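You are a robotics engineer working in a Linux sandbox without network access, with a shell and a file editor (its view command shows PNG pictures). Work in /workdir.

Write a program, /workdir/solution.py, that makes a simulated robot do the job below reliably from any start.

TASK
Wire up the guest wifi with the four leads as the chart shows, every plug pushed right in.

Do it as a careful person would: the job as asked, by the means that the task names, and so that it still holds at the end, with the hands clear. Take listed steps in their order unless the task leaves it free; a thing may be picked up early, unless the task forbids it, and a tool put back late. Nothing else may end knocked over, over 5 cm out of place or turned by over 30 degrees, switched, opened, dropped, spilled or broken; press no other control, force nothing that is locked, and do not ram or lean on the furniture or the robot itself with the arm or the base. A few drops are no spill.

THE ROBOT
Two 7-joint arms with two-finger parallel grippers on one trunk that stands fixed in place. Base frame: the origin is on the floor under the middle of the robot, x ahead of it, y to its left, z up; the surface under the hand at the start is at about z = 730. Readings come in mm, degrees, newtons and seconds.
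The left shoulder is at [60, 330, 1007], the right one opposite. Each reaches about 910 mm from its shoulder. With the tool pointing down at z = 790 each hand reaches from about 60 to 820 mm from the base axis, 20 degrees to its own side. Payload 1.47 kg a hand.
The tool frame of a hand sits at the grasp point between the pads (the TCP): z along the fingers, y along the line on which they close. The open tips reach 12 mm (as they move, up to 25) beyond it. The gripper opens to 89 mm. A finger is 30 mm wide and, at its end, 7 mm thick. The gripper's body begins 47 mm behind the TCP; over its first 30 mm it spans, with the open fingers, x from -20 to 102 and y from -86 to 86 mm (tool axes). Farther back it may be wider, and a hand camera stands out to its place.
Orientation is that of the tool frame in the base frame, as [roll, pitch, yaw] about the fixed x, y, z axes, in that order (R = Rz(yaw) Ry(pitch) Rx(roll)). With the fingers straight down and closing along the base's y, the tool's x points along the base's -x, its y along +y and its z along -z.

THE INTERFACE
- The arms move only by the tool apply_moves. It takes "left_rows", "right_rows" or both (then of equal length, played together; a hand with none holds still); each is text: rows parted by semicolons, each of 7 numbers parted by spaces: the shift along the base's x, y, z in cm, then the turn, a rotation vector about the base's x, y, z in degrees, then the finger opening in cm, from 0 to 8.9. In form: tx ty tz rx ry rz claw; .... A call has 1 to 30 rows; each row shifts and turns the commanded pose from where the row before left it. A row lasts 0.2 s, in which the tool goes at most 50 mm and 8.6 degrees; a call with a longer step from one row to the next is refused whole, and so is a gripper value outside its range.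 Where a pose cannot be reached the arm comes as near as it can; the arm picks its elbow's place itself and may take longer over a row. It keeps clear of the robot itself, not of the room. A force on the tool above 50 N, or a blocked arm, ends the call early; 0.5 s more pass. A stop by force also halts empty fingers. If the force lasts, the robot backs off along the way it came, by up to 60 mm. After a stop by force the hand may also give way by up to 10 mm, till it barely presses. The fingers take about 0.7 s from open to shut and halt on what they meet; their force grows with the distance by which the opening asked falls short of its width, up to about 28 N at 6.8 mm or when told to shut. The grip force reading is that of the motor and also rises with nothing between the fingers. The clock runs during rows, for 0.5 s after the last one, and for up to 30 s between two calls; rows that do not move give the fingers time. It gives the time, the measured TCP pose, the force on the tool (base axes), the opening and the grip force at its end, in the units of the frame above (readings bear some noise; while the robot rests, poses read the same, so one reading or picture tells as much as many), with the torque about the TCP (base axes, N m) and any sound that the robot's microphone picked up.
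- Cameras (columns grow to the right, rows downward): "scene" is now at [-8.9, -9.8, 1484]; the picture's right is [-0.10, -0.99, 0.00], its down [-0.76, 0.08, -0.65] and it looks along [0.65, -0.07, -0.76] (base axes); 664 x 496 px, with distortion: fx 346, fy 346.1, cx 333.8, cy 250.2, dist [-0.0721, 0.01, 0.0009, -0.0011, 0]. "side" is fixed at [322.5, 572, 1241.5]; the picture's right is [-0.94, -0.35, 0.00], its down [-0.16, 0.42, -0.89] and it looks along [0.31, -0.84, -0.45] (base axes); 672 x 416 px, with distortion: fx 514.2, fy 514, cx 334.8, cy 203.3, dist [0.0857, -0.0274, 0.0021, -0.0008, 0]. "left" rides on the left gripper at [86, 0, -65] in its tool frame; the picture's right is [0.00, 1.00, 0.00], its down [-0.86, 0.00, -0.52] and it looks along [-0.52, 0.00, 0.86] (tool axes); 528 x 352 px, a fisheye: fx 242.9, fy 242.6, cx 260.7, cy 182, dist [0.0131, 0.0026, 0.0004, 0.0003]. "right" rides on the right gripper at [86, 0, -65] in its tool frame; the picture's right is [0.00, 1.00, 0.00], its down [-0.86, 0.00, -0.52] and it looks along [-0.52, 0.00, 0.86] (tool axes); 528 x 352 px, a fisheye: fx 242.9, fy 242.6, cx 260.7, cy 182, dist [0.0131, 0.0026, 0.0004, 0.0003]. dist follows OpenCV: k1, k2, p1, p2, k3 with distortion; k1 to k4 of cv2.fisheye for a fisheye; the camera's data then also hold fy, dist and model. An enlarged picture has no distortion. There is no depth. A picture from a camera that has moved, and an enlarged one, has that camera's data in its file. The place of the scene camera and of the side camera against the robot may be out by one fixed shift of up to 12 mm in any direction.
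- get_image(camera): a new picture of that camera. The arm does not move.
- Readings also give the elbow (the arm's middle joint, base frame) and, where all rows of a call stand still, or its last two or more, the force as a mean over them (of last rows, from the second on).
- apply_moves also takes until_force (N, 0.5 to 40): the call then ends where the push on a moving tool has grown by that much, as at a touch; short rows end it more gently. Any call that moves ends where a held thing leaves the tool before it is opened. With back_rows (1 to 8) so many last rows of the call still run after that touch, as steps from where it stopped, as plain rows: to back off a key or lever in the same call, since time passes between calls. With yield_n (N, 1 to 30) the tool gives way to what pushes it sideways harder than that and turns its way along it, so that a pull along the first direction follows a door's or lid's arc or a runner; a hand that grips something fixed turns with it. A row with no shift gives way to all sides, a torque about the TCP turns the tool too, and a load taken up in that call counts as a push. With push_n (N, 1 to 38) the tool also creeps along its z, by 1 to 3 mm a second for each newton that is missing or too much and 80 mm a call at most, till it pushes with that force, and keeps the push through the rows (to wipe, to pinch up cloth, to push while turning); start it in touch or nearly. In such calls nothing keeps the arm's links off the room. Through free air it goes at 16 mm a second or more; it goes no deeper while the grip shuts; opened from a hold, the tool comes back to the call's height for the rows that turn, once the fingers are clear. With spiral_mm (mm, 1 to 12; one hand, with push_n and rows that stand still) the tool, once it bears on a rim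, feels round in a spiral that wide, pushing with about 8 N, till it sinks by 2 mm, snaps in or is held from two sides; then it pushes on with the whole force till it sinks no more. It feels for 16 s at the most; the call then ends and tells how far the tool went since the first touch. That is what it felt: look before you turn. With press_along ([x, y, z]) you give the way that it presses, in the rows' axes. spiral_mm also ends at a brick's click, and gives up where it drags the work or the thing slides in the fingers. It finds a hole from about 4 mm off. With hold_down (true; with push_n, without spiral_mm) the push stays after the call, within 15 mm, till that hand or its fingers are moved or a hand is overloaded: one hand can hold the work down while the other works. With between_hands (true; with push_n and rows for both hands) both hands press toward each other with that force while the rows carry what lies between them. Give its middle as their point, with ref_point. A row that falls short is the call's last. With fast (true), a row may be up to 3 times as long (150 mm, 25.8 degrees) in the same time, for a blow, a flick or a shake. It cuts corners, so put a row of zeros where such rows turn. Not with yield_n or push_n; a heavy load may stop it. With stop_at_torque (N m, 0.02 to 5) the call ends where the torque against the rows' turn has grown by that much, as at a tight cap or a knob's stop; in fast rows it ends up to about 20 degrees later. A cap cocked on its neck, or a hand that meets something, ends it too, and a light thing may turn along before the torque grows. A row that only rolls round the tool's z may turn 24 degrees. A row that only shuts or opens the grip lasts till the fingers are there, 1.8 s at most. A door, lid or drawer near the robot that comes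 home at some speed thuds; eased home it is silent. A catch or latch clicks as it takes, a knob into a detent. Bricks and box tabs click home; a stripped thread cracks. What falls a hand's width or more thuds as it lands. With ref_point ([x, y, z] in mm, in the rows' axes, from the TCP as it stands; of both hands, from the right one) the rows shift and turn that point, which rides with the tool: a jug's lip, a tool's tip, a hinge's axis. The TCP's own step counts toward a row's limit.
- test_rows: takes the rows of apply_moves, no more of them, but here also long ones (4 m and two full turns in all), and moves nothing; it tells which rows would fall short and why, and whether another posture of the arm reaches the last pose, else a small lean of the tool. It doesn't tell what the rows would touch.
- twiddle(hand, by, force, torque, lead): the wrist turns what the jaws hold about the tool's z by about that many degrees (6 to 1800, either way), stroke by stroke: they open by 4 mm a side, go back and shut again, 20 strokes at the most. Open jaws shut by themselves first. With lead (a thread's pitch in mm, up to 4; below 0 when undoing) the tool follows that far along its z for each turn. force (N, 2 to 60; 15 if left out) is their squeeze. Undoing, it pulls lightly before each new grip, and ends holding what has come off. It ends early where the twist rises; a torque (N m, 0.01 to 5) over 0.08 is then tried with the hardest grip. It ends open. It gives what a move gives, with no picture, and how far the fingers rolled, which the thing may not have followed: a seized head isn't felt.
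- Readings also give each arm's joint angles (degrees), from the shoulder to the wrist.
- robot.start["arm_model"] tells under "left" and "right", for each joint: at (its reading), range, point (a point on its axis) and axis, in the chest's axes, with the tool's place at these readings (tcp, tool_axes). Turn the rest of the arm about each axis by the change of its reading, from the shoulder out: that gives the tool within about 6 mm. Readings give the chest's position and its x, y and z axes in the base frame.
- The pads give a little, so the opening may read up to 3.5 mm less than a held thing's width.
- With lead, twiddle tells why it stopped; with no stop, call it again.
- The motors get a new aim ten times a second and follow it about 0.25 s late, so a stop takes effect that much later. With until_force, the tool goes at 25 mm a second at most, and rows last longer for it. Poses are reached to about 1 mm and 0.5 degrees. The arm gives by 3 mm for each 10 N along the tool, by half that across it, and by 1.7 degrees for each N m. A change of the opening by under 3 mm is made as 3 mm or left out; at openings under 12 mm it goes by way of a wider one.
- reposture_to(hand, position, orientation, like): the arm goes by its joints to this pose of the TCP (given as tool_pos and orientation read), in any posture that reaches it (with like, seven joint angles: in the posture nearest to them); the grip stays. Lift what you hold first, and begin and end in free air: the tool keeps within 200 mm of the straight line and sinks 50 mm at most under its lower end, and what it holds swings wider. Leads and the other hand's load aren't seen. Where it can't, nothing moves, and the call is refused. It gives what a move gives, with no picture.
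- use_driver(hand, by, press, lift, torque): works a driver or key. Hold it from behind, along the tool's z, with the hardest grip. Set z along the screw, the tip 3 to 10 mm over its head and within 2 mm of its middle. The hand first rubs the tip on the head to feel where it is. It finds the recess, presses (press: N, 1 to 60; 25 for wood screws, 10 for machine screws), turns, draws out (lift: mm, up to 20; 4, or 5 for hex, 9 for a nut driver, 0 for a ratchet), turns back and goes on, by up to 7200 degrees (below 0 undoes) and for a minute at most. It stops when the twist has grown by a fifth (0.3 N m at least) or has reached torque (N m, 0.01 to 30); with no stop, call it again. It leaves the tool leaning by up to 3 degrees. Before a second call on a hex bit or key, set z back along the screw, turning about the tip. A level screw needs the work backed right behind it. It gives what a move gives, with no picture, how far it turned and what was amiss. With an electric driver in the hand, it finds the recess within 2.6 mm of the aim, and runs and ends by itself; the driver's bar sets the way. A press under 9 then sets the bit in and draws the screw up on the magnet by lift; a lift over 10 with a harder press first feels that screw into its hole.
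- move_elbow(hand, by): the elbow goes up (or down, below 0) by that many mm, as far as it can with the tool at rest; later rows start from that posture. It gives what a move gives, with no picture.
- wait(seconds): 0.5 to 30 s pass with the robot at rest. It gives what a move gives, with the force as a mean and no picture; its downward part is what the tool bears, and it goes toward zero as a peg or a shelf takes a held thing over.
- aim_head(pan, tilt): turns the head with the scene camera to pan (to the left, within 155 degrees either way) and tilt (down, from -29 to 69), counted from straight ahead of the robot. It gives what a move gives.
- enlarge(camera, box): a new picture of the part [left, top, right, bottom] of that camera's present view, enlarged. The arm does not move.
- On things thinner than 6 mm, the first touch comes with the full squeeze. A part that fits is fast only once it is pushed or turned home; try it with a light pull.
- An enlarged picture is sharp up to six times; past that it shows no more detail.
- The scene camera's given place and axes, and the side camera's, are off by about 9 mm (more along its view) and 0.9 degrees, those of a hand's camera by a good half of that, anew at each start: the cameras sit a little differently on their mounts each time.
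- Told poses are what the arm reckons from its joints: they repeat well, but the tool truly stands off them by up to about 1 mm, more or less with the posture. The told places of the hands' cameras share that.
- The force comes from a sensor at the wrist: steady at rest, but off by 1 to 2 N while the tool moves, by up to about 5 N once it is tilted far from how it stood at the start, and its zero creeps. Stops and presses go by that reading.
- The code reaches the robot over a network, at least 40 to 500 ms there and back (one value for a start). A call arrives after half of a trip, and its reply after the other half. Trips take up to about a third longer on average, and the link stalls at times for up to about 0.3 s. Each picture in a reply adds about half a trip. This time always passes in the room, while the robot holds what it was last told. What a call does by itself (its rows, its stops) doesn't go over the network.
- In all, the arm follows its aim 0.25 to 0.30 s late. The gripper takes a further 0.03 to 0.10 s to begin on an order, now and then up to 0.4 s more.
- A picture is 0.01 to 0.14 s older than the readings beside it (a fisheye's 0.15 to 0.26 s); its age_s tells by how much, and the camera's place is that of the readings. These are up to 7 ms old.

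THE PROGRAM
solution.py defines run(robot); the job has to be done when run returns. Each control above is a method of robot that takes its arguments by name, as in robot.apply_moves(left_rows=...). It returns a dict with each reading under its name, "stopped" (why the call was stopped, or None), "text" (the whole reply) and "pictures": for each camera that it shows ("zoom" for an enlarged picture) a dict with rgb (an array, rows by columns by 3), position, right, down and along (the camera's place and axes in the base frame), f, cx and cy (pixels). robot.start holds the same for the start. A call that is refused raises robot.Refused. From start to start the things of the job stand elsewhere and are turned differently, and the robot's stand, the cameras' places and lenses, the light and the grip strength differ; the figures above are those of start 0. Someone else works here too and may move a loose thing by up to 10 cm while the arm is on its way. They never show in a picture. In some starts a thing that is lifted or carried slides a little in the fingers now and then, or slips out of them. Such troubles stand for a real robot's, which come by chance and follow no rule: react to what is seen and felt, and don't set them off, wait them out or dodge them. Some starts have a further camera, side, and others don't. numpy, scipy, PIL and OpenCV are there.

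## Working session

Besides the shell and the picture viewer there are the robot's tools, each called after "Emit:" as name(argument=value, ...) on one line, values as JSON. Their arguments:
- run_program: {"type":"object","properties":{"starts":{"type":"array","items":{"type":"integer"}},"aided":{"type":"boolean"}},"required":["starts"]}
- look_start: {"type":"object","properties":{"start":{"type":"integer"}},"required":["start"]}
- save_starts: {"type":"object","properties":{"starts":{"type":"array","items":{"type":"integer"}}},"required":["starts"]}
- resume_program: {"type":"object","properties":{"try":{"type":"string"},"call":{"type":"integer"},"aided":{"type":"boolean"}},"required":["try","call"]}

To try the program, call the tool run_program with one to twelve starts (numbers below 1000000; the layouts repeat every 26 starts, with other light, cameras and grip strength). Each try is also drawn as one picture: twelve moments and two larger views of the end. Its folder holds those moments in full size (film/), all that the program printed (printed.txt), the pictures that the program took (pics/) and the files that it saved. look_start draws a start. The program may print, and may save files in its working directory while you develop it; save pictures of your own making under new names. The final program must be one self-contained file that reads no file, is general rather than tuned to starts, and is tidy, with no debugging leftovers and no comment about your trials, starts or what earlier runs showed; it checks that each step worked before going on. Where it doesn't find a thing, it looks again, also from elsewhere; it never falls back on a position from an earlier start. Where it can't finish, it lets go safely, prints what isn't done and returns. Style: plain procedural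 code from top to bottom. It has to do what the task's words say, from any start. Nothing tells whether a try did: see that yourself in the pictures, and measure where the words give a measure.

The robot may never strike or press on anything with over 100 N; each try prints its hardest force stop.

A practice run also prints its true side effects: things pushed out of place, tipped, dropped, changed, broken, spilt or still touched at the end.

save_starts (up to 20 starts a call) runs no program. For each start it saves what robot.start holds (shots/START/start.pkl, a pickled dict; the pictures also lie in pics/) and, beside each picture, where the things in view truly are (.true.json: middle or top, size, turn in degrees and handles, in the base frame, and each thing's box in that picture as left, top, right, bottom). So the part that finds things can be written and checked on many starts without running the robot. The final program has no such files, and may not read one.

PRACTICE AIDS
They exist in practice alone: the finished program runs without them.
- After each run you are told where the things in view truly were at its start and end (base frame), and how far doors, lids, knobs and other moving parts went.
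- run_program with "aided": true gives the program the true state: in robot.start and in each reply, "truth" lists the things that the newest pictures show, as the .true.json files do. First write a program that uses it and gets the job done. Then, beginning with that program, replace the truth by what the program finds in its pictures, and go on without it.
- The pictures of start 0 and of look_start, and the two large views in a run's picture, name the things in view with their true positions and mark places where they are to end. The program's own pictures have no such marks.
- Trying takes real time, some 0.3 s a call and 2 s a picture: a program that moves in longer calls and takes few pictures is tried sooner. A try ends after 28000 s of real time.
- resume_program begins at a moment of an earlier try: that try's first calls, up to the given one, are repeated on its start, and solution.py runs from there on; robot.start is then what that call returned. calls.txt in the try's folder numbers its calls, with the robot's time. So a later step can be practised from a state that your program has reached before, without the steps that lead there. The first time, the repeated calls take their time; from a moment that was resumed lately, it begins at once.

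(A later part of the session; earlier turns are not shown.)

```bash
cd /workdir && ls && cat mk.sh && wc -l src/*.py && cat src/a_base.py src/b_board.py
```

```text
ba.py
devlib.py
dv.py
e1.py
e2.py
e3.py
e4.py
e5.py
geo.py
lg.py
mk.sh
mont.py
pics
pushes.py
runs
shots
solution.py
src
start0
t1.py
t2.py
t3.py
t4.py
t5.py
v
#!/bin/bash
cd /workdir; cat src/a_base.py src/b_board.py src/c_plugs.py src/d_survey.py src/e_hand.py src/f_*.py src/$1.py src/z_dev.py 2>/dev/null > solution.py; python3 -m pyflakes solution.py 2>/dev/null; python3 -c "import ast;ast.parse(open('solution.py').read())"
  212 src/a_base.py
  140 src/b_board.py
  151 src/c_plugs.py
   53 src/d_survey.py
  285 src/e_hand.py
  144 src/f_plan.py
   10 src/m_survey.py
   46 src/m_v1.py
   17 src/m_v2.py
   44 src/m_x1.py
   29 src/z_dev.py
 1131 total
"""Wire up the guest wifi: plug the four leads into the sockets that the chart names.

Units are mm, degrees and newtons; places are in the robot's base frame.
"""
from collections import Counter
from types import SimpleNamespace

import cv2
import numpy as np
from scipy.optimize import least_squares
from scipy.spatial import cKDTree
from scipy.spatial.transform import Rotation

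UP = np.array([0.0, 0.0, 1.0])
TABLE = 730.0

# The boxes on their board: left and right edge along the row, brightness of front and top.
BOXES = [(259.9, 186.9, 0.75, 1.0), (173.9, 4.4, 0.1, 0.2), (-13.1, -135.1, 0.75, 1.0), (-150.6, -252.6, 0.22, 0.35)]
BOX_TOP = TABLE + 88
SOCKET_Z = TABLE + 46
# Sockets from left to right: name, kind, place along the row.
SOCKETS = [("MODEM LAN", "network", 224.2), ("ROUTER WAN", "network", 147.4), ("ROUTER LAN 1", "network", 107.6),
           ("ROUTER LAN 2", "network", 67.8), ("ROUTER POWER", "round", 28.0), ("POWER HUB 12 V", "round", -34.7),
           ("POWER HUB 5 V", "round", -73.6), ("POWER HUB USB", "usb", -112.5),
           ("TV TUNER POWER", "small", -180.1), ("TV TUNER LAN", "network", -224.2)]
# The chart: each lead's left and right socket.
LEADS = {"blue": (0, 1), "black": (4, 5), "white": (7, 8), "yellow": (3, 9)}
CABLE = {"blue": 255.0, "black": 250.0, "white": 250.0, "yellow": 415.0}
# Metal tips: length, width, height.
TIPS = {"network": (13.0, 12.0, 8.0), "round": (10.0, 5.5, 5.5), "usb": (9.0, 12.0, 4.6), "small": (6.0, 8.4, 2.6)}

SIDE = {"left": 1, "right": -1}
FINGER_REACH = 25.0

world = SimpleNamespace()


# ---------------------------------------------------------------- geometry

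def heading_axis(heading):
    a = np.radians(heading)
    return np.array([np.cos(a), np.sin(a), 0.0])


def frame(heading, pitch=0.0, roll=0.0):
    """Axes (ahead, left, up) of a thing with that heading, nose raised by pitch."""
    return Rotation.from_euler("ZYX", [heading, -pitch, roll], degrees=True).as_matrix()


def tool_axes(heading, tilt, roll=0.0):
    """Fingers down and leaning ahead by tilt, with the hand camera on the leading side."""
    return frame(heading, 0.0, roll) @ frame(0.0, tilt) @ np.diag([1.0, -1.0, -1.0])


def wrap(angle, middle=0.0):
    return (angle - middle + 180.0) % 360.0 - 180.0 + middle


def socket_place(index, board=None):
    x, y, z, heading = world.board if board is None else board
    return np.array([x, y, z]) + SOCKETS[index][2] * heading_axis(heading + 90)


def camera_pose(pic, error=None):
    """Place and axes (right, down, along) of a picture's camera, with its mounting error taken out."""
    error = world.mount[pic["camera"]] if error is None else error
    axes = np.column_stack([pic["right"], pic["down"], pic["along"]])
    return pic["position"] + axes @ error[:3], axes @ Rotation.from_rotvec(error[3:], degrees=True).as_matrix()


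def project(pic, points, error=None):
    place, axes = camera_pose(pic, error)
    x, y, z = np.moveaxis((np.asarray(points, float) - place) @ axes, -1, 0)
    k = pic.get("dist")
    if pic.get("model") == "fisheye":
        r = np.hypot(x, y) + 1e-9
        t = np.arctan2(r, z)
        gain = t * (1 + k[0] * t ** 2 + k[1] * t ** 4 + k[2] * t ** 6 + k[3] * t ** 8) / r
        a, b = x * gain, y * gain
    else:
        a, b = x / np.maximum(z, 1.0), y / np.maximum(z, 1.0)
        if k is not None:
            r2 = a * a + b * b
            gain = 1 + k[0] * r2 + k[1] * r2 ** 2 + k[4] * r2 ** 3
            a, b = (a * gain + 2 * k[2] * a * b + k[3] * (r2 + 2 * a * a),
                    b * gain + k[2] * (r2 + 2 * b * b) + 2 * k[3] * a * b)
    return np.stack([pic["cx"] + pic["f"] * a, pic["cy"] + pic.get("fy", pic["f"]) * b], -1)


def in_picture(pic, pixels, margin=1.0):
    height, width = pic["rgb"].shape[:2]
    return ((pixels >= margin) & (pixels <= [width - 1 - margin, height - 1 - margin])).all(-1)


def sample(image, pixels):
    pixels = np.asarray(pixels, np.float32)
    flat = pixels.reshape(-1, pixels.shape[-2], 2)
    values = cv2.remap(image, flat, None, cv2.INTER_LINEAR, borderMode=cv2.BORDER_REPLICATE)
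    return values.reshape(pixels.shape[:-1] + image.shape[2:])


def plane_grid(middle, across, down, half_width, half_height, scale):
    """Points of a plane, laid out as a picture with scale pixels to the mm."""
    u = np.arange(-round(half_width * scale), round(half_width * scale) + 1) / scale
    v = np.arange(-round(half_height * scale), round(half_height * scale) + 1) / scale
    return middle + u[None, :, None] * across + v[:, None, None] * down


def blur(image, sigma):
    return cv2.GaussianBlur(np.asarray(image, np.float32), (0, 0), sigma)


# ---------------------------------------------------------------- the robot

def call(name, **arguments):
    reply = getattr(world.robot, name)(**arguments)
    if "left_tool_pos" in reply:
        world.now = reply
    world.heard += [line for line in reply["text"].splitlines() if line.startswith("heard")]
    return reply


def tool_pose(hand):
    turn = Rotation.from_euler("xyz", world.now[hand + "_orientation"], degrees=True)
    return np.array(world.now[hand + "_tool_pos"], float), turn.as_matrix()


def force(hand):
    return np.array(world.now[hand + "_ft_force"], float)


def rows_text(rows):
    return ";".join(" ".join("%.4f" % value for value in row) for row in rows)


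def rows_through(start, poses, opening, step, turn):
    rows = []
    for pose in poses:
        shift = pose[0] - start[0]
        twist = Rotation.from_matrix(pose[1] @ start[1].T).as_rotvec(degrees=True)
        count = int(max(1, np.ceil(np.linalg.norm(shift) / step), np.ceil(np.linalg.norm(twist) / turn)))
        rows += [np.r_[shift / 10 / count, twist / count, opening / 10]] * count
        start = pose
    return rows


def move(hand, poses, opening=None, step=40.0, turn=8.4, rest=0, **options):
    """Take a hand through poses (place, axes). True if it got to the last one without a stop."""
    opening = world.opening[hand] = world.opening[hand] if opening is None else opening
    rows = rows_through(world.aim[hand], poses, opening, step, turn)
    rows += [np.r_[np.zeros(6), opening / 10]] * rest
    goal = poses[-1] if poses else world.aim[hand]
    for first in range(0, len(rows), 30):
        if call("apply_moves", **{hand + "_rows": rows_text(rows[first:first + 30])}, **options)["stopped"]:
            world.aim[hand] = tool_pose(hand)
            return False
    place, axes = tool_pose(hand)
    arrived = np.linalg.norm(place - goal[0]) < 3 + 0.4 * np.linalg.norm(force(hand))
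    arrived = arrived and Rotation.from_matrix(axes @ goal[1].T).magnitude() < np.radians(4)
    world.aim[hand] = goal if arrived else (place, axes)
    return arrived


def park(hand):
    """Put an arm beside the work, in a posture that leaves the wrist free to turn both ways."""
    side = SIDE[hand]
    place, axes = np.array([430.0, 430.0 * side - 30.0, 960.0]), tool_axes(0.0, 10.0)
    call("reposture_to", hand=hand, position=place.tolist(),
         orientation=Rotation.from_matrix(axes).as_euler("xyz", degrees=True).tolist(),
         like=[-10.0, 0.0, -10.0, 140.0, 0.0, 35.0, -15.0 * side])
    world.aim[hand] = tool_pose(hand)


def present_view(camera):
    """The camera's data for its whole picture as it stands now."""
    view = dict(world.views[camera])
    if camera in SIDE:
        place, axes = tool_pose(camera)
        view["position"] = place + axes @ view["position"]
        for key in ("right", "down", "along"):
            view[key] = axes @ view[key]
    return view


def look(camera, points):
    """An enlarged picture that holds the points."""
    view = present_view(camera)
    pixels = project(view, points).reshape(-1, 2)
    size = np.array(view["rgb"].shape[1::-1])
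    low = np.clip(pixels.min(0), 0, size - 60)
    high = np.clip(pixels.max(0), low + 60, size)
    reply = call("enlarge", camera=camera, box=[int(value) for value in np.r_[low, high]])
    return dict(reply["pictures"]["zoom"], camera=camera)


def begin(robot):
    world.robot, world.now, world.heard = robot, robot.start, []
    world.aim = {hand: tool_pose(hand) for hand in SIDE}
    world.opening = {hand: 89.0 for hand in SIDE}
    world.mount = {camera: np.zeros(6) for camera in ("left", "right", "scene")}
    world.views = {}
    for hand in SIDE:
        view = world.views[hand] = dict(robot.start["pictures"][hand], camera=hand)
        place, axes = tool_pose(hand)
        view["position"] = (view["position"] - place) @ axes
        for key in ("right", "down", "along"):
            view[key] = view[key] @ axes
    for hand in SIDE:
        park(hand)
    call("aim_head", pan=-3.0, tilt=48.0)
    world.views["scene"] = dict(call("get_image", camera="scene")["pictures"]["scene"], camera="scene")


# ---------------------------------------------------------------- the board with its sockets

def board_pattern():
    """Points on the boxes (depth, along the row, height over the sockets) and their brightness."""
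    points = []
    for left, right, front, top in BOXES:
        for along in np.arange(right + 5, left - 2, 8.0):
            points += [(0, along, height, front) for height in (-26, -16, 32)]
            points += [(depth, along, BOX_TOP - SOCKET_Z, top) for depth in (6, 38, 72)]
            points += [(-7, along, -32, 0.6)]
            if all(abs(along - socket[2]) > 14 for socket in SOCKETS):
                points += [(0, along, 0, front)]
    for _, _, along in SOCKETS:
        points += [(0, along + a, b, 0.55) for a in (-9, 9) for b in (-6, 0, 6)] + [(0, along, 0, 0.1)] * 3
    points = np.array(points, float)
    return points[:, :3], points[:, 3]


def match_board(pic, guess, spans, steps):
    """Search round a guess (x, y, z, heading) for the pose at which the boxes' pattern fits best."""
    points, shade = board_pattern()
    grey = np.sqrt(pic["rgb"].astype(np.float32).mean(2))
    pixel = np.linalg.norm(np.asarray(guess[:3]) - pic["position"]) / pic["f"]
    best, spans, steps = np.array(guess, float), np.array(spans, float), np.array(steps, float)
    for _ in range(3):
        soft = blur(grey, max(0.7, 0.4 * steps[1] / pixel))
        offsets = [np.arange(-span, span + 0.01, step) for span, step in zip(spans, steps)]
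        places = best[:3] + np.stack(np.meshgrid(*offsets[:3]), -1).reshape(-1, 3)
        trials = []
        for heading in best[3] + offsets[3]:
            pixels = project(pic, places[:, None] + points @ frame(heading).T)
            seen = in_picture(pic, pixels)
            count = seen.sum(1, keepdims=True) + 1e-9
            a, b = sample(soft, pixels) * seen, np.sqrt(shade) * seen
            a, b = [(v - v.sum(1, keepdims=True) / count) * seen for v in (a, b)]
            scores = (a * b).sum(1) / np.sqrt((a * a).sum(1) * (b * b).sum(1) + 1e-9) * (count[:, 0] > 90)
            trials.append((scores.max(), *places[scores.argmax()], heading))
        score, *best = max(trials)
        best, spans, steps = np.array(best), steps * (spans > 0), steps / 2.5
    return best, score


def edge_strength(image, sigma):
    soft = blur(image, sigma)
    return np.sqrt(np.hypot(*np.gradient(soft)))


def socket_outline(kind, scale):
    grid = plane_grid(np.zeros(2), np.array([1.0, 0]), np.array([0, 1.0]), 14, 12, scale)
    u, v = np.abs(np.moveaxis(grid, -1, 0))
    _, width, height = TIPS[kind]
    plate = np.maximum(u - 11, v - 9)
    hole = np.hypot(u, v) - width / 2 if kind == "round" else np.maximum(u - width / 2, v - height / 2)
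    return (np.exp(-(plate / 0.7) ** 2) + np.exp(-((hole - 0.7) / 0.8) ** 2)).astype(np.float32)


def peak(scores):
    """Highest score and its (column, row), to a fraction of a pixel."""
    _, top, _, (x, y) = cv2.minMaxLoc(scores[1:-1, 1:-1])
    lines = scores[y + 1, x:x + 3], scores[y:y + 3, x + 1]
    fine = [np.clip((a - c) / (2 * min(a - 2 * b + c, -1e-6)), -1, 1) for a, b, c in lines]
    return top, np.array([x + 1, y + 1]) + fine


def see_sockets(pic, board, reach):
    """Pixels of the empty sockets that a picture shows within reach of where the board's pose puts them."""
    scale, right, found = 4, heading_axis(board[3] - 90), {}
    grey = np.log(pic["rgb"].astype(np.float32).mean(2) + 20)
    for index, (_, kind, _) in enumerate(SOCKETS):
        middle = socket_place(index, board)
        if not in_picture(pic, project(pic, plane_grid(middle, right, -UP, 13, 11, 0.2))).all():
            continue
        patch = sample(grey, project(pic, plane_grid(middle, right, -UP, 14 + reach, 12 + reach, scale)))
        scores = cv2.matchTemplate(edge_strength(patch, 1.5), socket_outline(kind, scale), cv2.TM_CCOEFF_NORMED)
        score, spot = peak(scores)
        u, v = spot / scale - reach
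        if score > (0.35 if pic["camera"] == "scene" else 0.55):
            found[index] = project(pic, middle + u * right - v * UP)
    return found


def adjust(sightings):
    """Fit the board's pose and the cameras' mounting errors to all sockets seen."""
    cameras = list(world.mount)
    leeway = np.array([[4.0] * 3 + [0.6] * 3] * 2 + [[7.0] * 3 + [0.7] * 3])

    def misfit(x):
        board, mounts, sags = x[:4], x[4:22].reshape(3, 6), x[22:].reshape(-1, 3)
        terms = [(mounts / leeway).ravel(), sags.ravel() / 0.45, [(board[2] - SOCKET_Z) / 0.4]]
        for (pic, found), sag in zip(sightings, sags):
            places = np.array([socket_place(index, board) for index in found]) + sag
            off = project(pic, places, mounts[cameras.index(pic["camera"])]) - np.array(list(found.values()))
            terms.append(off.ravel() / 0.5)
        return np.concatenate(terms)

    start = np.r_[world.board, np.ravel([world.mount[camera] for camera in cameras]), np.zeros(3 * len(sightings))]
    result = least_squares(misfit, start, loss="soft_l1", f_scale=2.0)
    world.board = result.x[:4]
    world.mount = dict(zip(cameras, result.x[4:22].reshape(3, 6)))
    return result


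def viewing_pose(target, heading, tilt, distance, slope):
    """Tool pose that puts the hand camera at that distance from a target, looking down on it by slope."""
    axes = tool_axes(heading, tilt)
    eye = target - distance * frame(heading, -slope)[:, 0]
    return eye - axes @ [86.0, 0.0, -65.0], axes


def row_points(along, half):
    """Corners of a stretch of the boxes' fronts."""
    left = heading_axis(world.board[3] + 90)
    return plane_grid(world.board[:3] + along * left, left, UP, half, 40, 0.025)


def find_board():
    pic = look("scene", plane_grid(np.array([700.0, -40, TABLE + 30]), heading_axis(90), heading_axis(0), 420, 210, 1 / 70))
    world.board, score = match_board(pic, [720, -40, SOCKET_Z, 0], [140, 200, 0, 24], [10, 10, 1, 3])
    pic = look("scene", row_points(0, 280))
    world.board, score = match_board(pic, world.board, [8, 8, 0, 2], [4, 4, 1, 1])
    sightings = [(pic, see_sockets(pic, world.board, 6))]
    for hand, side in SIDE.items():
        views = ((130, 0, 60, 190, 42), (170, 25, 50, 150, 48), (30, -30, 45, 150, 52), (110, 0, 35, 140, 58))
        for number, (along, swing, tilt, distance, slope) in enumerate(views):
            target = world.board[:3] + side * along * heading_axis(world.board[3] + 90)
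            ok = move(hand, [viewing_pose(target, world.board[3] + side * swing, tilt, distance, slope)], rest=2)
            pic = look(hand, row_points(side * along, 120 if number == 0 else 80))
            pose = world.board
            if number == 0:
                pose, score = match_board(pic, pose, [36, 36, 12, 3], [6, 6, 6, 3])
            found = see_sockets(pic, pose, 10)
            if found:
                sightings.append((pic, found))
                adjust(sightings)
        park(hand)
    sightings = [(pic, see_sockets(pic, world.board, 3)) for pic, _ in sightings]
    res = adjust([sighting for sighting in sightings if sighting[1]])
    note("board", np.round(world.board, 2), "cost", round(res.cost, 1), len(res.fun), {k: np.round(v, 1).tolist() for k, v in world.mount.items()})
```

```bash
cd /workdir && cat src/c_plugs.py src/d_survey.py
```

```text
# ---------------------------------------------------------------- seeing plugs

def lead_masks(tint):
    """Which lead each pixel belongs to, from its colour relative to the table's."""
    red, green, blue = np.moveaxis(np.log(tint + 0.02), -1, 0)
    neutral = np.abs(red - blue) < 0.3
    return {"blue": blue - red > 0.7,
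            "black": neutral & (np.maximum(red, blue) < -0.55) & (green < (red + blue) / 2),
            "white": neutral & (np.minimum(red, blue) > 0.12) & (green < (red + blue) / 2 - 0.04),
            "yellow": (red - blue > 1.1) & (green - red > -0.5)}


def lead_contrast(pic, lead, sigma):
    """A picture in which that lead is bright and what lies round it is dark; with no lead, log colours."""
    if lead is None:
        return blur(np.log(pic["rgb"] + 12.0), sigma)
    red, green, blue = np.moveaxis(pic["rgb"] / pic["mat"], -1, 0)
    if lead in ("blue", "yellow"):
        return blur((blue - red if lead == "blue" else red - blue) / (red + blue + 0.3), sigma)
    shade = np.sqrt((red + green + blue) / 3)
    return blur((shade if lead == "white" else -shade) + 1.5 * (red + blue - 2 * green) / (red + green + blue + 0.5), sigma)


def drop(inside, beyond):
    """How strong an edge is between two samples of a contrast picture."""
    return inside - beyond if inside.ndim == 2 else np.linalg.norm(inside - beyond, axis=-1) / 2


def pixels_per_mm(pic, place):
    return pic["f"] / np.linalg.norm(place - pic["position"])


def rounded_box(middle, half, radius):
    ball = np.array([frame(h, p)[:, 0] for h in (0, 30, 60, 90) for p in (0, 30, 60)] + [UP])
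    signs = np.array(np.meshgrid(*[[-1, 1]] * 3)).reshape(3, -1).T
    return (signs[:, None] * (np.array(half) - radius + radius * ball)).reshape(-1, 3) + middle


def plug_parts(kind):
    """Point clouds of a plug's body, boot and tip, about the middle of its body."""
    angles = np.radians(np.arange(0, 360, 20))
    ring = np.column_stack([0 * angles, np.cos(angles), np.sin(angles)])
    section = ring if kind == "round" else np.array([[0, a, b] for a in (-1, 1) for b in (-1, 1)])
    length, *size = TIPS[kind]
    half = np.r_[0, size] / 2
    tip = [section * (half - less) + [14 + ahead, 0, 0] for ahead, less in ((0, 0), (length - 1.5, 0), (length, 0.9))]
    return rounded_box(0, [14, 8, 7], 2), np.r_[4.5 * ring - [14, 0, 0], 3 * ring - [24, 0, 0]], np.concatenate(tip)


def hull_of(pic, points):
    return cv2.convexHull(project(pic, points).astype(np.float32))


def outline(pic, plug, with_tip, covers):
    """Points, a mm apart, on the visible silhouette of a plug's parts, and their outward normals in the picture."""
    scale, parts = pixels_per_mm(pic, plug.place), plug_parts(plug.kind)
    hulls = [hull_of(pic, plug.place + part @ plug.axes.T) for part in parts]
    points, normals = [], []
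    for number, cloud in enumerate(parts[:3 if with_tip else 2]):
        pixels = project(pic, plug.place + cloud @ plug.axes.T)
        order = cv2.convexHull(pixels.astype(np.float32), returnPoints=False).ravel()
        order = np.r_[order, order[0]]
        steps = np.diff(pixels[order], axis=0)
        run = np.r_[0, np.cumsum(np.linalg.norm(steps, axis=1))]
        marks = np.arange(0, run[-1], scale)
        on_part = np.column_stack([np.interp(marks, run, column) for column in cloud[order].T])
        outward = steps[np.searchsorted(run, marks, "right") - 1] @ [[0, -1], [1, 0]]
        hiding = list(covers) + (hulls[:number] + hulls[number + 1:] if number < 2 else [])
        for point, normal, pixel in zip(on_part, outward, project(pic, plug.place + on_part @ plug.axes.T)):
            if point[0] > -23 and all(cv2.pointPolygonTest(hull, tuple(pixel), True) < -0.7 * scale for hull in hiding):
                points.append(point)
                normals.append(normal / np.linalg.norm(normal))
    return np.reshape(points, (-1, 3)), np.reshape(normals, (-1, 2))


def moved(plug, shift, turn):
    """A plug shifted and turned along its own axes."""
    axes = plug.axes @ Rotation.from_rotvec(turn, degrees=True).as_matrix()
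    return SimpleNamespace(**dict(vars(plug), place=plug.place + plug.axes @ shift, axes=axes))


def search_plug(pic, plug, shifts, turns, held=False, covers=()):
    """Of these shifts and turns, the one that lays a plug's outline on the most edges."""
    scale = pixels_per_mm(pic, plug.place)
    contrast = lead_contrast(pic, None if held else plug.lead, 0.4 * scale)
    trials = []
    for turn in turns:
        turned = moved(plug, np.zeros(3), turn)
        points, normals = outline(pic, turned, held, covers)
        pixels = project(pic, (plug.place + shifts @ plug.axes.T)[:, None] + points @ turned.axes.T)
        across = 0.8 * scale * normals
        scores = np.tanh(drop(sample(contrast, pixels - across), sample(contrast, pixels + across)) / 0.25).mean(1)
        trials.append((scores.max(), moved(plug, shifts[scores.argmax()], turn)))
    return max(trials, key=lambda trial: trial[0])[1]


def fit_plug(pic, plug, leeway, reaches, held=False, covers=()):
    """Fit a plug's outline to a picture. leeway: how far it may shift and turn along its own axes.

    Gives the fitted plug and the share of its outline that lies on edges.
    """
    scale = pixels_per_mm(pic, plug.place)
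    contrast = lead_contrast(pic, None if held else plug.lead, max(0.8, 0.2 * scale))

    def misfit(x):
        trial = moved(plug, x[:3], x[3:])
        off = ((project(pic, trial.place + points @ trial.axes.T) - edges) * normals).sum(1) / scale
        return np.r_[off * weights / 0.3, x / leeway]

    x, share = np.zeros(6), 0.0
    for reach in reaches:
        trial = moved(plug, x[:3], x[3:])
        points, normals = outline(pic, trial, held, covers)
        offsets = np.linspace(-reach, reach, 61)
        lines = project(pic, trial.place + points @ trial.axes.T)[:, None] + scale * offsets[:, None] * normals[:, None]
        across = 0.2 * scale * normals[:, None]
        drops = drop(sample(contrast, lines - across), sample(contrast, lines + across)) / 0.4
        best = np.arange(len(points)), (drops * (1 - 0.3 * (offsets / reach) ** 2)).argmax(1)
        edges = lines[best]
        weights = np.clip(drops[best] / 0.2, 0, 1) * in_picture(pic, edges, scale)
        result = least_squares(misfit, x, loss="cauchy", f_scale=max(1.0, reach / 1.5), x_scale=leeway)
        x, share = result.x, np.mean((weights > 0.3) & (np.abs(result.fun[:-6]) < 1.5 * weights))
    return moved(plug, x[:3], x[3:]), share


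def heading_of(plug):
    return np.degrees(np.arctan2(plug.axes[1, 0], plug.axes[0, 0]))


def spot_plugs(grid, masks):
    """Plugs in a map of the table with a pixel to the mm: thick lumps with a cable leaving them."""
    plugs = []
    for lead, mask in masks.items():
        mask = mask.astype(np.uint8)
        whole = cv2.morphologyEx(mask, cv2.MORPH_CLOSE, cv2.getStructuringElement(cv2.MORPH_ELLIPSE, (5, 5)))
        lumps = cv2.morphologyEx(whole, cv2.MORPH_OPEN, cv2.getStructuringElement(cv2.MORPH_ELLIPSE, (11, 11)))
        _, _, sizes, middles = cv2.connectedComponentsWithStats(lumps)
        near = blur(mask, 1.5)
        for size, middle in zip(sizes[1:], middles[1:]):
            if not 170 < size[4] < 1300 or max(size[2:4]) > 60:
                continue
            angles = np.radians(np.arange(0, 360, 4))
            ways = np.column_stack([np.cos(angles), np.sin(angles)])
            tails = sample(near, middle + ways[:, None] * np.arange(12, 38)[:, None]).mean(1)
            place, behind = sample(grid.astype(np.float32), [middle, middle + 20 * ways[tails.argmax()]])
            heading = np.degrees(np.arctan2(*(place - behind)[1::-1]))
            if tails.max() > 0.35:
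                plugs.append(SimpleNamespace(lead=lead, kind=SOCKETS[LEADS[lead][0]][1], place=place.astype(float),
                                             axes=frame(heading)))
    return plugs

def board_coordinates(points):
    """Distance in front of the sockets, and place along their row."""
    local = (np.asarray(points) - world.board[:3]) @ frame(world.board[3])
    return -local[..., 0], local[..., 1]


def table_point(distance, along, height=7.0):
    return np.r_[world.board[:2], TABLE + height] + frame(world.board[3]) @ [-distance, along, 0.0]


def map_table(pics, grid):
    """The colours of a plane, relative to the table's, from the pictures that show it."""
    top, seen = np.zeros(grid.shape, np.float32), np.zeros(grid.shape[:2], bool)
    for pic in pics:
        pixels = project(pic, grid)
        inside = in_picture(pic, pixels)
        colours = sample(pic["rgb"].astype(np.float32), pixels)[inside]
        green = colours[colours[:, 1] > np.maximum(colours[:, 0], colours[:, 2]) * 1.03]
        pic["mat"] = np.median(green if len(green) > 0.15 * len(colours) else colours, axis=0)
        top[inside & ~seen] = (colours / pic["mat"])[~seen[inside]]
        seen |= inside
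    top[~seen] = 1.0
    return blur(top, 0.7)


def lying_on(masks):
    """Pairs of leads of which the first lies across the second, and so cuts it in two."""
    pairs = set()
    for lower, mask in masks.items():
        count, labels, sizes, _ = cv2.connectedComponentsWithStats(mask.astype(np.uint8))
        disc = cv2.getStructuringElement(cv2.MORPH_ELLIPSE, (15, 15))
        pieces = [cv2.dilate((labels == label).astype(np.uint8), disc) for label in range(1, count) if sizes[label, 4] > 60]
        pairs |= {(upper, lower) for upper in masks if upper != lower and (masks[upper] & (sum(pieces) > 1)).sum() > 12}
    return pairs


def survey():
    """The loose plugs as the head camera sees them, and where on the table each lead lies."""
    right, back = heading_axis(world.board[3] - 90), heading_axis(world.board[3] + 180)
    pics = [look("scene", plane_grid(table_point(200, along), right, back, 200, 210, 1 / 10)) for along in (-160, 200)]
    grid = plane_grid(table_point(230, 20), right, back, 400, 212, 1)
    masks = lead_masks(map_table(pics, grid))
    world.cables = {lead: grid[mask][:, :2] for lead, mask in masks.items()}
    world.crossings = lying_on(masks)
    plugs = []
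    for plug in spot_plugs(grid, masks):
        pic = pics[int(board_coordinates(plug.place)[1] > 20)]
        plug, share = fit_plug(pic, plug, [5, 5, 0.3, 2, 1, 15], [5, 3, 2, 2])
        if share > 0.35:
            plug.share = share
            plugs.append(plug)
    return plugs
```

```bash
cd /workdir && cat src/e_hand.py
```

```text
# ---------------------------------------------------------------- handling plugs

PLUG_OPENING = 25.0
# The hand round a plug: half width across the jaws, half width along them, height over the finger tips.
HAND_SHAPE = [(19.5, 15, 0), (19.5, 15, 14), (26, 15, 16), (26, 15, 40), (36, 15, 48), (45, 15, 55), (55, 15, 63),
              (64, 15, 70), (64, 20, 78), (52, 25, 90), (52, 25, 130)]


def grip_pose(tilt, roll=0.0, backward=0.0, gap=7.0):
    """The tool's pose in the frame of a lying plug, the fingers on the table and gap behind the plug's front."""
    axes = frame(backward) @ tool_axes(0.0, tilt, roll)
    lowest = 15 * abs(axes[2, 0]) + (PLUG_OPENING / 2 + 7) * abs(axes[2, 1])
    tip = np.array([14 - gap - 15 * abs(axes[0, 0]), 0.0, lowest - 7])
    tip[1] = -tip[2] * axes[2, 1] / axes[1, 1]
    return tip - FINGER_REACH * axes[:, 2], axes


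def with_grip(place, axes, grip):
    return place + axes @ grip[0], axes @ grip[1]


def held_pose(hand, grip):
    place, axes = tool_pose(hand)
    axes = axes @ grip[1].T
    return place - axes @ grip[0], axes


def clear_of_boxes(pose):
    corners = [[a * deep, b * wide, FINGER_REACH - high] for wide, deep, high in HAND_SHAPE for a in (-1, 1) for b in (-1, 1)]
    points = pose[0] + np.array(corners + [[102, -25, -47], [102, 25, -47]]) @ pose[1].T
    distance, along = board_coordinates(points)
    hit = ((distance < 4) & (points[:, 2] < BOX_TOP + 3)) | ((distance < 15) & (points[:, 2] < TABLE + 15))
    return not (hit & (np.abs(along) < 285)).any()


def stretch(hand, pose):
    """Distance from the shoulder to the wrist, as a share of the arm's length."""
    wrist = pose[0] - 247 * pose[1][:, 2] - [60.0, 330.0 * SIDE[hand], 1007.0]
    return np.hypot(np.hypot(*wrist[:2]) - 76, wrist[2]) / 649


def wrist_turn(hand, place, heading):
    return abs(heading - np.degrees(np.arctan2(place[1] - 330.0 * SIDE[hand], place[0] - 60.0)))


def swing_path(start, goal, turn, step):
    """Poses from start to goal, which turn about the vertical by turn on the way."""
    rest = Rotation.from_matrix(frame(-turn) @ goal[1] @ start[1].T).as_rotvec()
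    return [(start[0] + part * (goal[0] - start[0]),
             frame(part * turn) @ Rotation.from_rotvec(part * rest).as_matrix() @ start[1])
            for part in np.linspace(0, 1, int(abs(turn) / step) + 2)[1:]]


def carry_path(place, heading, goal, goal_heading, height, step):
    """Plug poses on a level way to a goal: the cable's end goes straight, and the hand keeps off the boxes."""
    tails = [spot - 24 * heading_axis(angle) for spot, angle in ((place, heading), (goal, goal_heading))]
    corners = np.array([[27, 8, 0], [27, -8, 0], [-23, 22, 0], [-23, -22, 0], [8, 22, 0], [8, -22, 0]])
    poses = []
    for part in np.linspace(0, 1, int(max(abs(goal_heading - heading), np.linalg.norm(goal - place) / 3) / step) + 2):
        axes = frame(heading + part * (goal_heading - heading))
        middle = np.r_[(tails[0] + part * (tails[1] - tails[0]) + 24 * axes[:, 0])[:2], height]
        nearest = board_coordinates(middle + corners @ axes.T)[0].min()
        poses.append((middle - max(0.0, 14 - nearest) * heading_axis(world.board[3]), axes))
    return poses


def plug_pose(index, depth):
    """Pose of a plug whose tip is that deep in a socket."""
    axes = frame(world.board[3])
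    return socket_place(index) + (depth - 14 - TIPS[SOCKETS[index][1]][0]) * axes[:, 0], axes


def settle(hand, pose):
    """Nudge the tool until it reads the pose."""
    for _ in range(2):
        off = pose[0] - tool_pose(hand)[0]
        if np.linalg.norm(off) < 0.55:
            break
        move(hand, [(world.aim[hand][0] + 0.7 * off, pose[1])], rest=1)


def shift(hand, by, **options):
    return move(hand, [(world.aim[hand][0] + by, world.aim[hand][1])], **options)


def holding(hand):
    return 12.5 < world.now[hand + "_opening"] < 21


def let_go(hand):
    """Open the fingers and draw them out upward, the way they came."""
    move(hand, [], PLUG_OPENING, rest=3)
    shift(hand, -30 * world.aim[hand][1][:, 2], step=5, until_force=8)
    shift(hand, max(0.0, 890 - world.aim[hand][0][2]) * UP)


def tip_kind(pic, plug):
    """Which of its lead's kinds of tip a plug shows."""
    contrast, scale, scores = lead_contrast(pic, None, 1.0), pixels_per_mm(pic, plug.place), {}
    for index in LEADS[plug.lead]:
        trial = SimpleNamespace(**dict(vars(plug), kind=SOCKETS[index][1]))
        points, normals = outline(pic, trial, True, ())
        on_tip = points[:, 0] > 15
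        pixels, across = project(pic, plug.place + points[on_tip] @ plug.axes.T)[None], 0.7 * scale * normals[on_tip]
        scores[trial.kind] = np.tanh(drop(sample(contrast, pixels - across), sample(contrast, pixels + across)) / 0.2).mean()
    note("kind", scores)
    return max(scores, key=scores.get)


def inspect(plan):
    """Look straight down on the plan's plug with the hand camera. Gives the plug as seen, or None."""
    hand, plug = plan.hand, plan.plug
    view = viewing_pose(plug.place, plan.heading + plan.backward, 22, 220, 90)
    if not move(hand, swing_path(world.aim[hand], view, plan.heading + plan.backward, 8), PLUG_OPENING, rest=2):
        return None
    grid = plane_grid(plug.place, plug.axes[:, 1], plug.axes[:, 0], 55, 55, 1)
    world.note = dict(plug=vars(plug))
    pic = look(hand, grid[::110, ::110])
    map_table([pic], grid)
    shifts = plane_grid(np.zeros(3), heading_axis(0), heading_axis(90), 14, 14, 1).reshape(-1, 3)
    near = search_plug(pic, plug, shifts, np.arange(-12, 13, 4)[:, None] * UP)
    found, share = fit_plug(pic, near, [5, 5, 0.3, 2, 1, 15], [3, 2, 1.5, 1])
    found.kind = tip_kind(pic, found)
    note("inspect", plug.lead, found.kind, (found.place - plug.place) @ plug.axes, heading_of(found), share)
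    return found if share > 0.5 else None


def pick(plan, plug):
    """Close the fingers on a lying plug. Gives the tool's pose in the plug's frame, or None."""
    hand, place, axes = plan.hand, np.r_[plug.place[:2], TABLE + 7], frame(plan.heading)
    low, tool = with_grip(place, axes, plan.grip)
    down = tool[:, 2] * [0, 0, 1] + tool[:, 2] @ axes[:, 1] * axes[:, 1]
    down /= -down[2]
    if not (move(hand, [(low - 90 * down, tool)]) and move(hand, [(low - 20 * down, tool)], step=5, until_force=6)):
        note("blocked", world.now["stopped"], tool_pose(hand)[0] - low)
        return None
    settle(hand, (low - 20 * down, tool))
    if shift(hand, 12 * down, step=2.5, until_force=4):
        shift(hand, 12 * down, step=0.9, until_force=3)
    height = tool_pose(hand)[0][2] - low[2]
    note("touch", tool_pose(hand)[0] - low, force(hand))
    if height > 6.5:
        return None
    for raised in sorted({max(height, 0.0) + 0.8, max(height + 0.8, 5.0)}):
        move(hand, [(np.r_[world.aim[hand][0][:2], low[2] + raised], tool)], PLUG_OPENING, rest=2)
        move(hand, [], 0.0, rest=3)
        note("closed", world.now[hand + "_opening"], world.now[hand + "_gripper_force"], tool_pose(hand)[0] - low, force(hand))
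        if world.now[hand + "_opening"] < (16.6 if plan.roll == 0 else 20.0):
            break
        move(hand, [], PLUG_OPENING, rest=3)
        move(hand, [], rest=1)
    else:
        move(hand, [], 0.0, rest=3)
    if not holding(hand):
        return None
    offset = (tool_pose(hand)[0] - place) @ axes
    return (offset if plan.roll else offset * [1, 0, 1]), plan.grip[1]


def see_in_hand(hand, plug, grip):
    """How the held plug seems to stand off its place in the grip: shift, and pitch. None if it isn't seen."""
    place, axes = held_pose(hand, grip)
    world.note = dict(grip=grip, lead=plug.lead, kind=plug.kind)
    pic = look(hand, place + rounded_box(0, [34, 18, 10], 1) @ axes.T)
    expected = SimpleNamespace(lead=plug.lead, kind=plug.kind, place=place, axes=axes)
    shifts = plane_grid(np.zeros(3), heading_axis(0), heading_axis(90), 9, 2, 2).reshape(-1, 3)
    near = search_plug(pic, expected, shifts, np.arange(-12, 13, 6)[:, None] * heading_axis(90), held=True)
    found, share = fit_plug(pic, near, [2, 1, 2, 1, 5, 1], [1.5, 1, 0.7, 0.7], held=True)
    sight = (place - camera_pose(pic)[0]) @ axes
    off, sight = (found.place - place) @ axes, sight / np.linalg.norm(sight)
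    seen = np.array([off @ np.cross(sight, [0, 1, 0]), off @ sight, np.degrees(np.arcsin(found.axes[:, 0] @ axes[:, 2]))])
    note("inhand", seen, share)
    return seen if share > 0.4 else None


def press(hand, grip, index, offset, zero):
    """Push the held plug at a socket, offset from its middle, giving way to what presses it sideways.

    Gives "in" once it snaps in, "rim" if it bears on the rim, and "stuck" if it goes in only part way.
    """
    mouth, axes = plug_pose(index, 0)
    length, heard, first = TIPS[SOCKETS[index][1]][0], len(world.heard), None
    front = with_grip(mouth + axes @ [-4.0, *offset], axes, grip)
    move(hand, [front], step=4, rest=1)
    settle(hand, front)
    step, turn = np.array([3.5, 0.0, 0.0]), np.zeros(3)
    for _ in range(26):
        aim, tool = world.aim[hand]
        pivot = held_pose(hand, grip)[0] + (14 + length) * axes[:, 0] - tool_pose(hand)[0]
        twist = Rotation.from_rotvec(turn).as_matrix()
        goal = aim + axes @ step + pivot - twist @ pivot, twist @ tool
        move(hand, [goal], rest=2)
        if world.now["stopped"] is None:
            world.aim[hand] = goal
        place, stance = held_pose(hand, grip)
        felt = (force(hand) - zero) @ axes
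        depth, push = (place - mouth) @ axes[:, 0], -felt[0]
        note("push", (place + (14 + length) * (stance[:, 0] - axes[:, 0]) - mouth) @ axes, felt, (world.aim[hand][0] - tool_pose(hand)[0]) @ axes, Rotation.from_matrix(stance).as_rotvec(degrees=True), world.heard[heard:])
        if any("snap" in line for line in world.heard[heard:]):
            return "in"
        first = depth if first is None and push > 2 else first
        if push > 12 and depth < 2.5 and depth - first < 0.55:
            return "rim"
        if push > 36 or depth > length + 6 or world.now["stopped"] or not holding(hand):
            break
        ahead = 2.2 if np.hypot(*felt[1:]) < 3 + 0.15 * push else 0.6
        lift = 0.45 * ahead * (push > 2)
        step = np.array([ahead, 0.2 * felt[1], 0.3 * felt[2] + lift])
        turn = Rotation.from_matrix(axes @ stance.T).as_rotvec() * (push > 2)
    return "stuck"


def relax(hand, grip):
    """Take the push off the held plug."""
    place = held_pose(hand, grip)[0]
    move(hand, [with_grip(place - 0.5 * heading_axis(world.board[3]), frame(world.board[3]), grip)], step=3, rest=1)


def push_in(hand, grip, index):
    """Feel for the socket round where it should be, and push the plug home. True once it has snapped in."""
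    move(hand, [], rest=3)
    zero = force(hand)
    for offset in 2.2 * np.array([[0, 0], [0, 1], [0, -1], [1, 0], [-1, 0], [1, 1], [-1, 1], [1, -1], [-1, -1]]):
        result = press(hand, grip, index, offset, zero)
        note("PRESS", index, offset, result)
        relax(hand, grip)
        if result == "in":
            return True
        place, axes = plug_pose(index, -4)
        back = (place - held_pose(hand, grip)[0]) @ axes[:, 0] * axes[:, 0]
        shift(hand, back, step=2)
        if result == "stuck" or not holding(hand):
            break
    return False


def carry(plan, grip, goal, heading, height):
    """Take the held plug along a level way. False if it was lost or the cable held it back."""
    place, axes = held_pose(plan.hand, grip)
    path = carry_path(place, plan.heading, goal, heading, height, 8)
    arrived = move(plan.hand, [with_grip(*pose, grip) for pose in path], step=25, until_force=6)
    plan.heading = heading if arrived else wrap(heading_of(SimpleNamespace(axes=held_pose(plan.hand, grip)[1])), (plan.heading + heading) / 2)
    note("carried", arrived, (world.now["stopped"] or "")[:70], force(plan.hand), world.now[plan.hand + "_opening"], world.now[plan.hand + "_joint angles"])
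    return arrived and holding(plan.hand)


def set_down(hand, grip):
    """Lower the held plug until it touches."""
    drop_height = held_pose(hand, grip)[0][2] - TABLE - 7
    if shift(hand, -max(drop_height - 10, 0) * UP, step=5, until_force=5):
        shift(hand, -min(drop_height, 10) * UP, step=1.5, until_force=3)
    note("down", held_pose(hand, grip)[0] - [0, 0, TABLE + 7])


def put_aside(plan, grip, height):
    """Lay the held plug on a free spot, from where it can be taken well."""
    if holding(plan.hand):
        carry(plan, grip, *plan.spot, height)
    if holding(plan.hand):
        set_down(plan.hand, grip)


def work(plan):
    """Carry out a plan: take its plug and push it into its socket, or lay it aside."""
    hand, plug = plan.hand, inspect(plan)
    if plug is None:
        return
    plan.heading = wrap(heading_of(plug), plan.heading)
    grip = pick(plan, plug)
    if grip is not None and (plan.aside or abs(world.now[hand + "_opening"] - 16) > 0.6):
        if abs(plan.roll) > 0:
            see_in_hand(hand, plug, grip)
        put_aside(plan, grip, plan.height)
    elif grip is not None:
        before = see_in_hand(hand, plug, grip)
        ready = carry(plan, grip, plug_pose(plan.index, -24)[0], world.board[3], SOCKET_Z + 24)
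        ready = ready and move(hand, [with_grip(*plug_pose(plan.index, -24), grip)], step=5, until_force=6)
        if ready and holding(hand):
            after = see_in_hand(hand, plug, grip)
            if push_in(hand, grip, plan.index):
                world.seated.add(plan.index)
        if plan.index not in world.seated:
            put_aside(plan, grip, SOCKET_Z + 24)
    let_go(hand)
```

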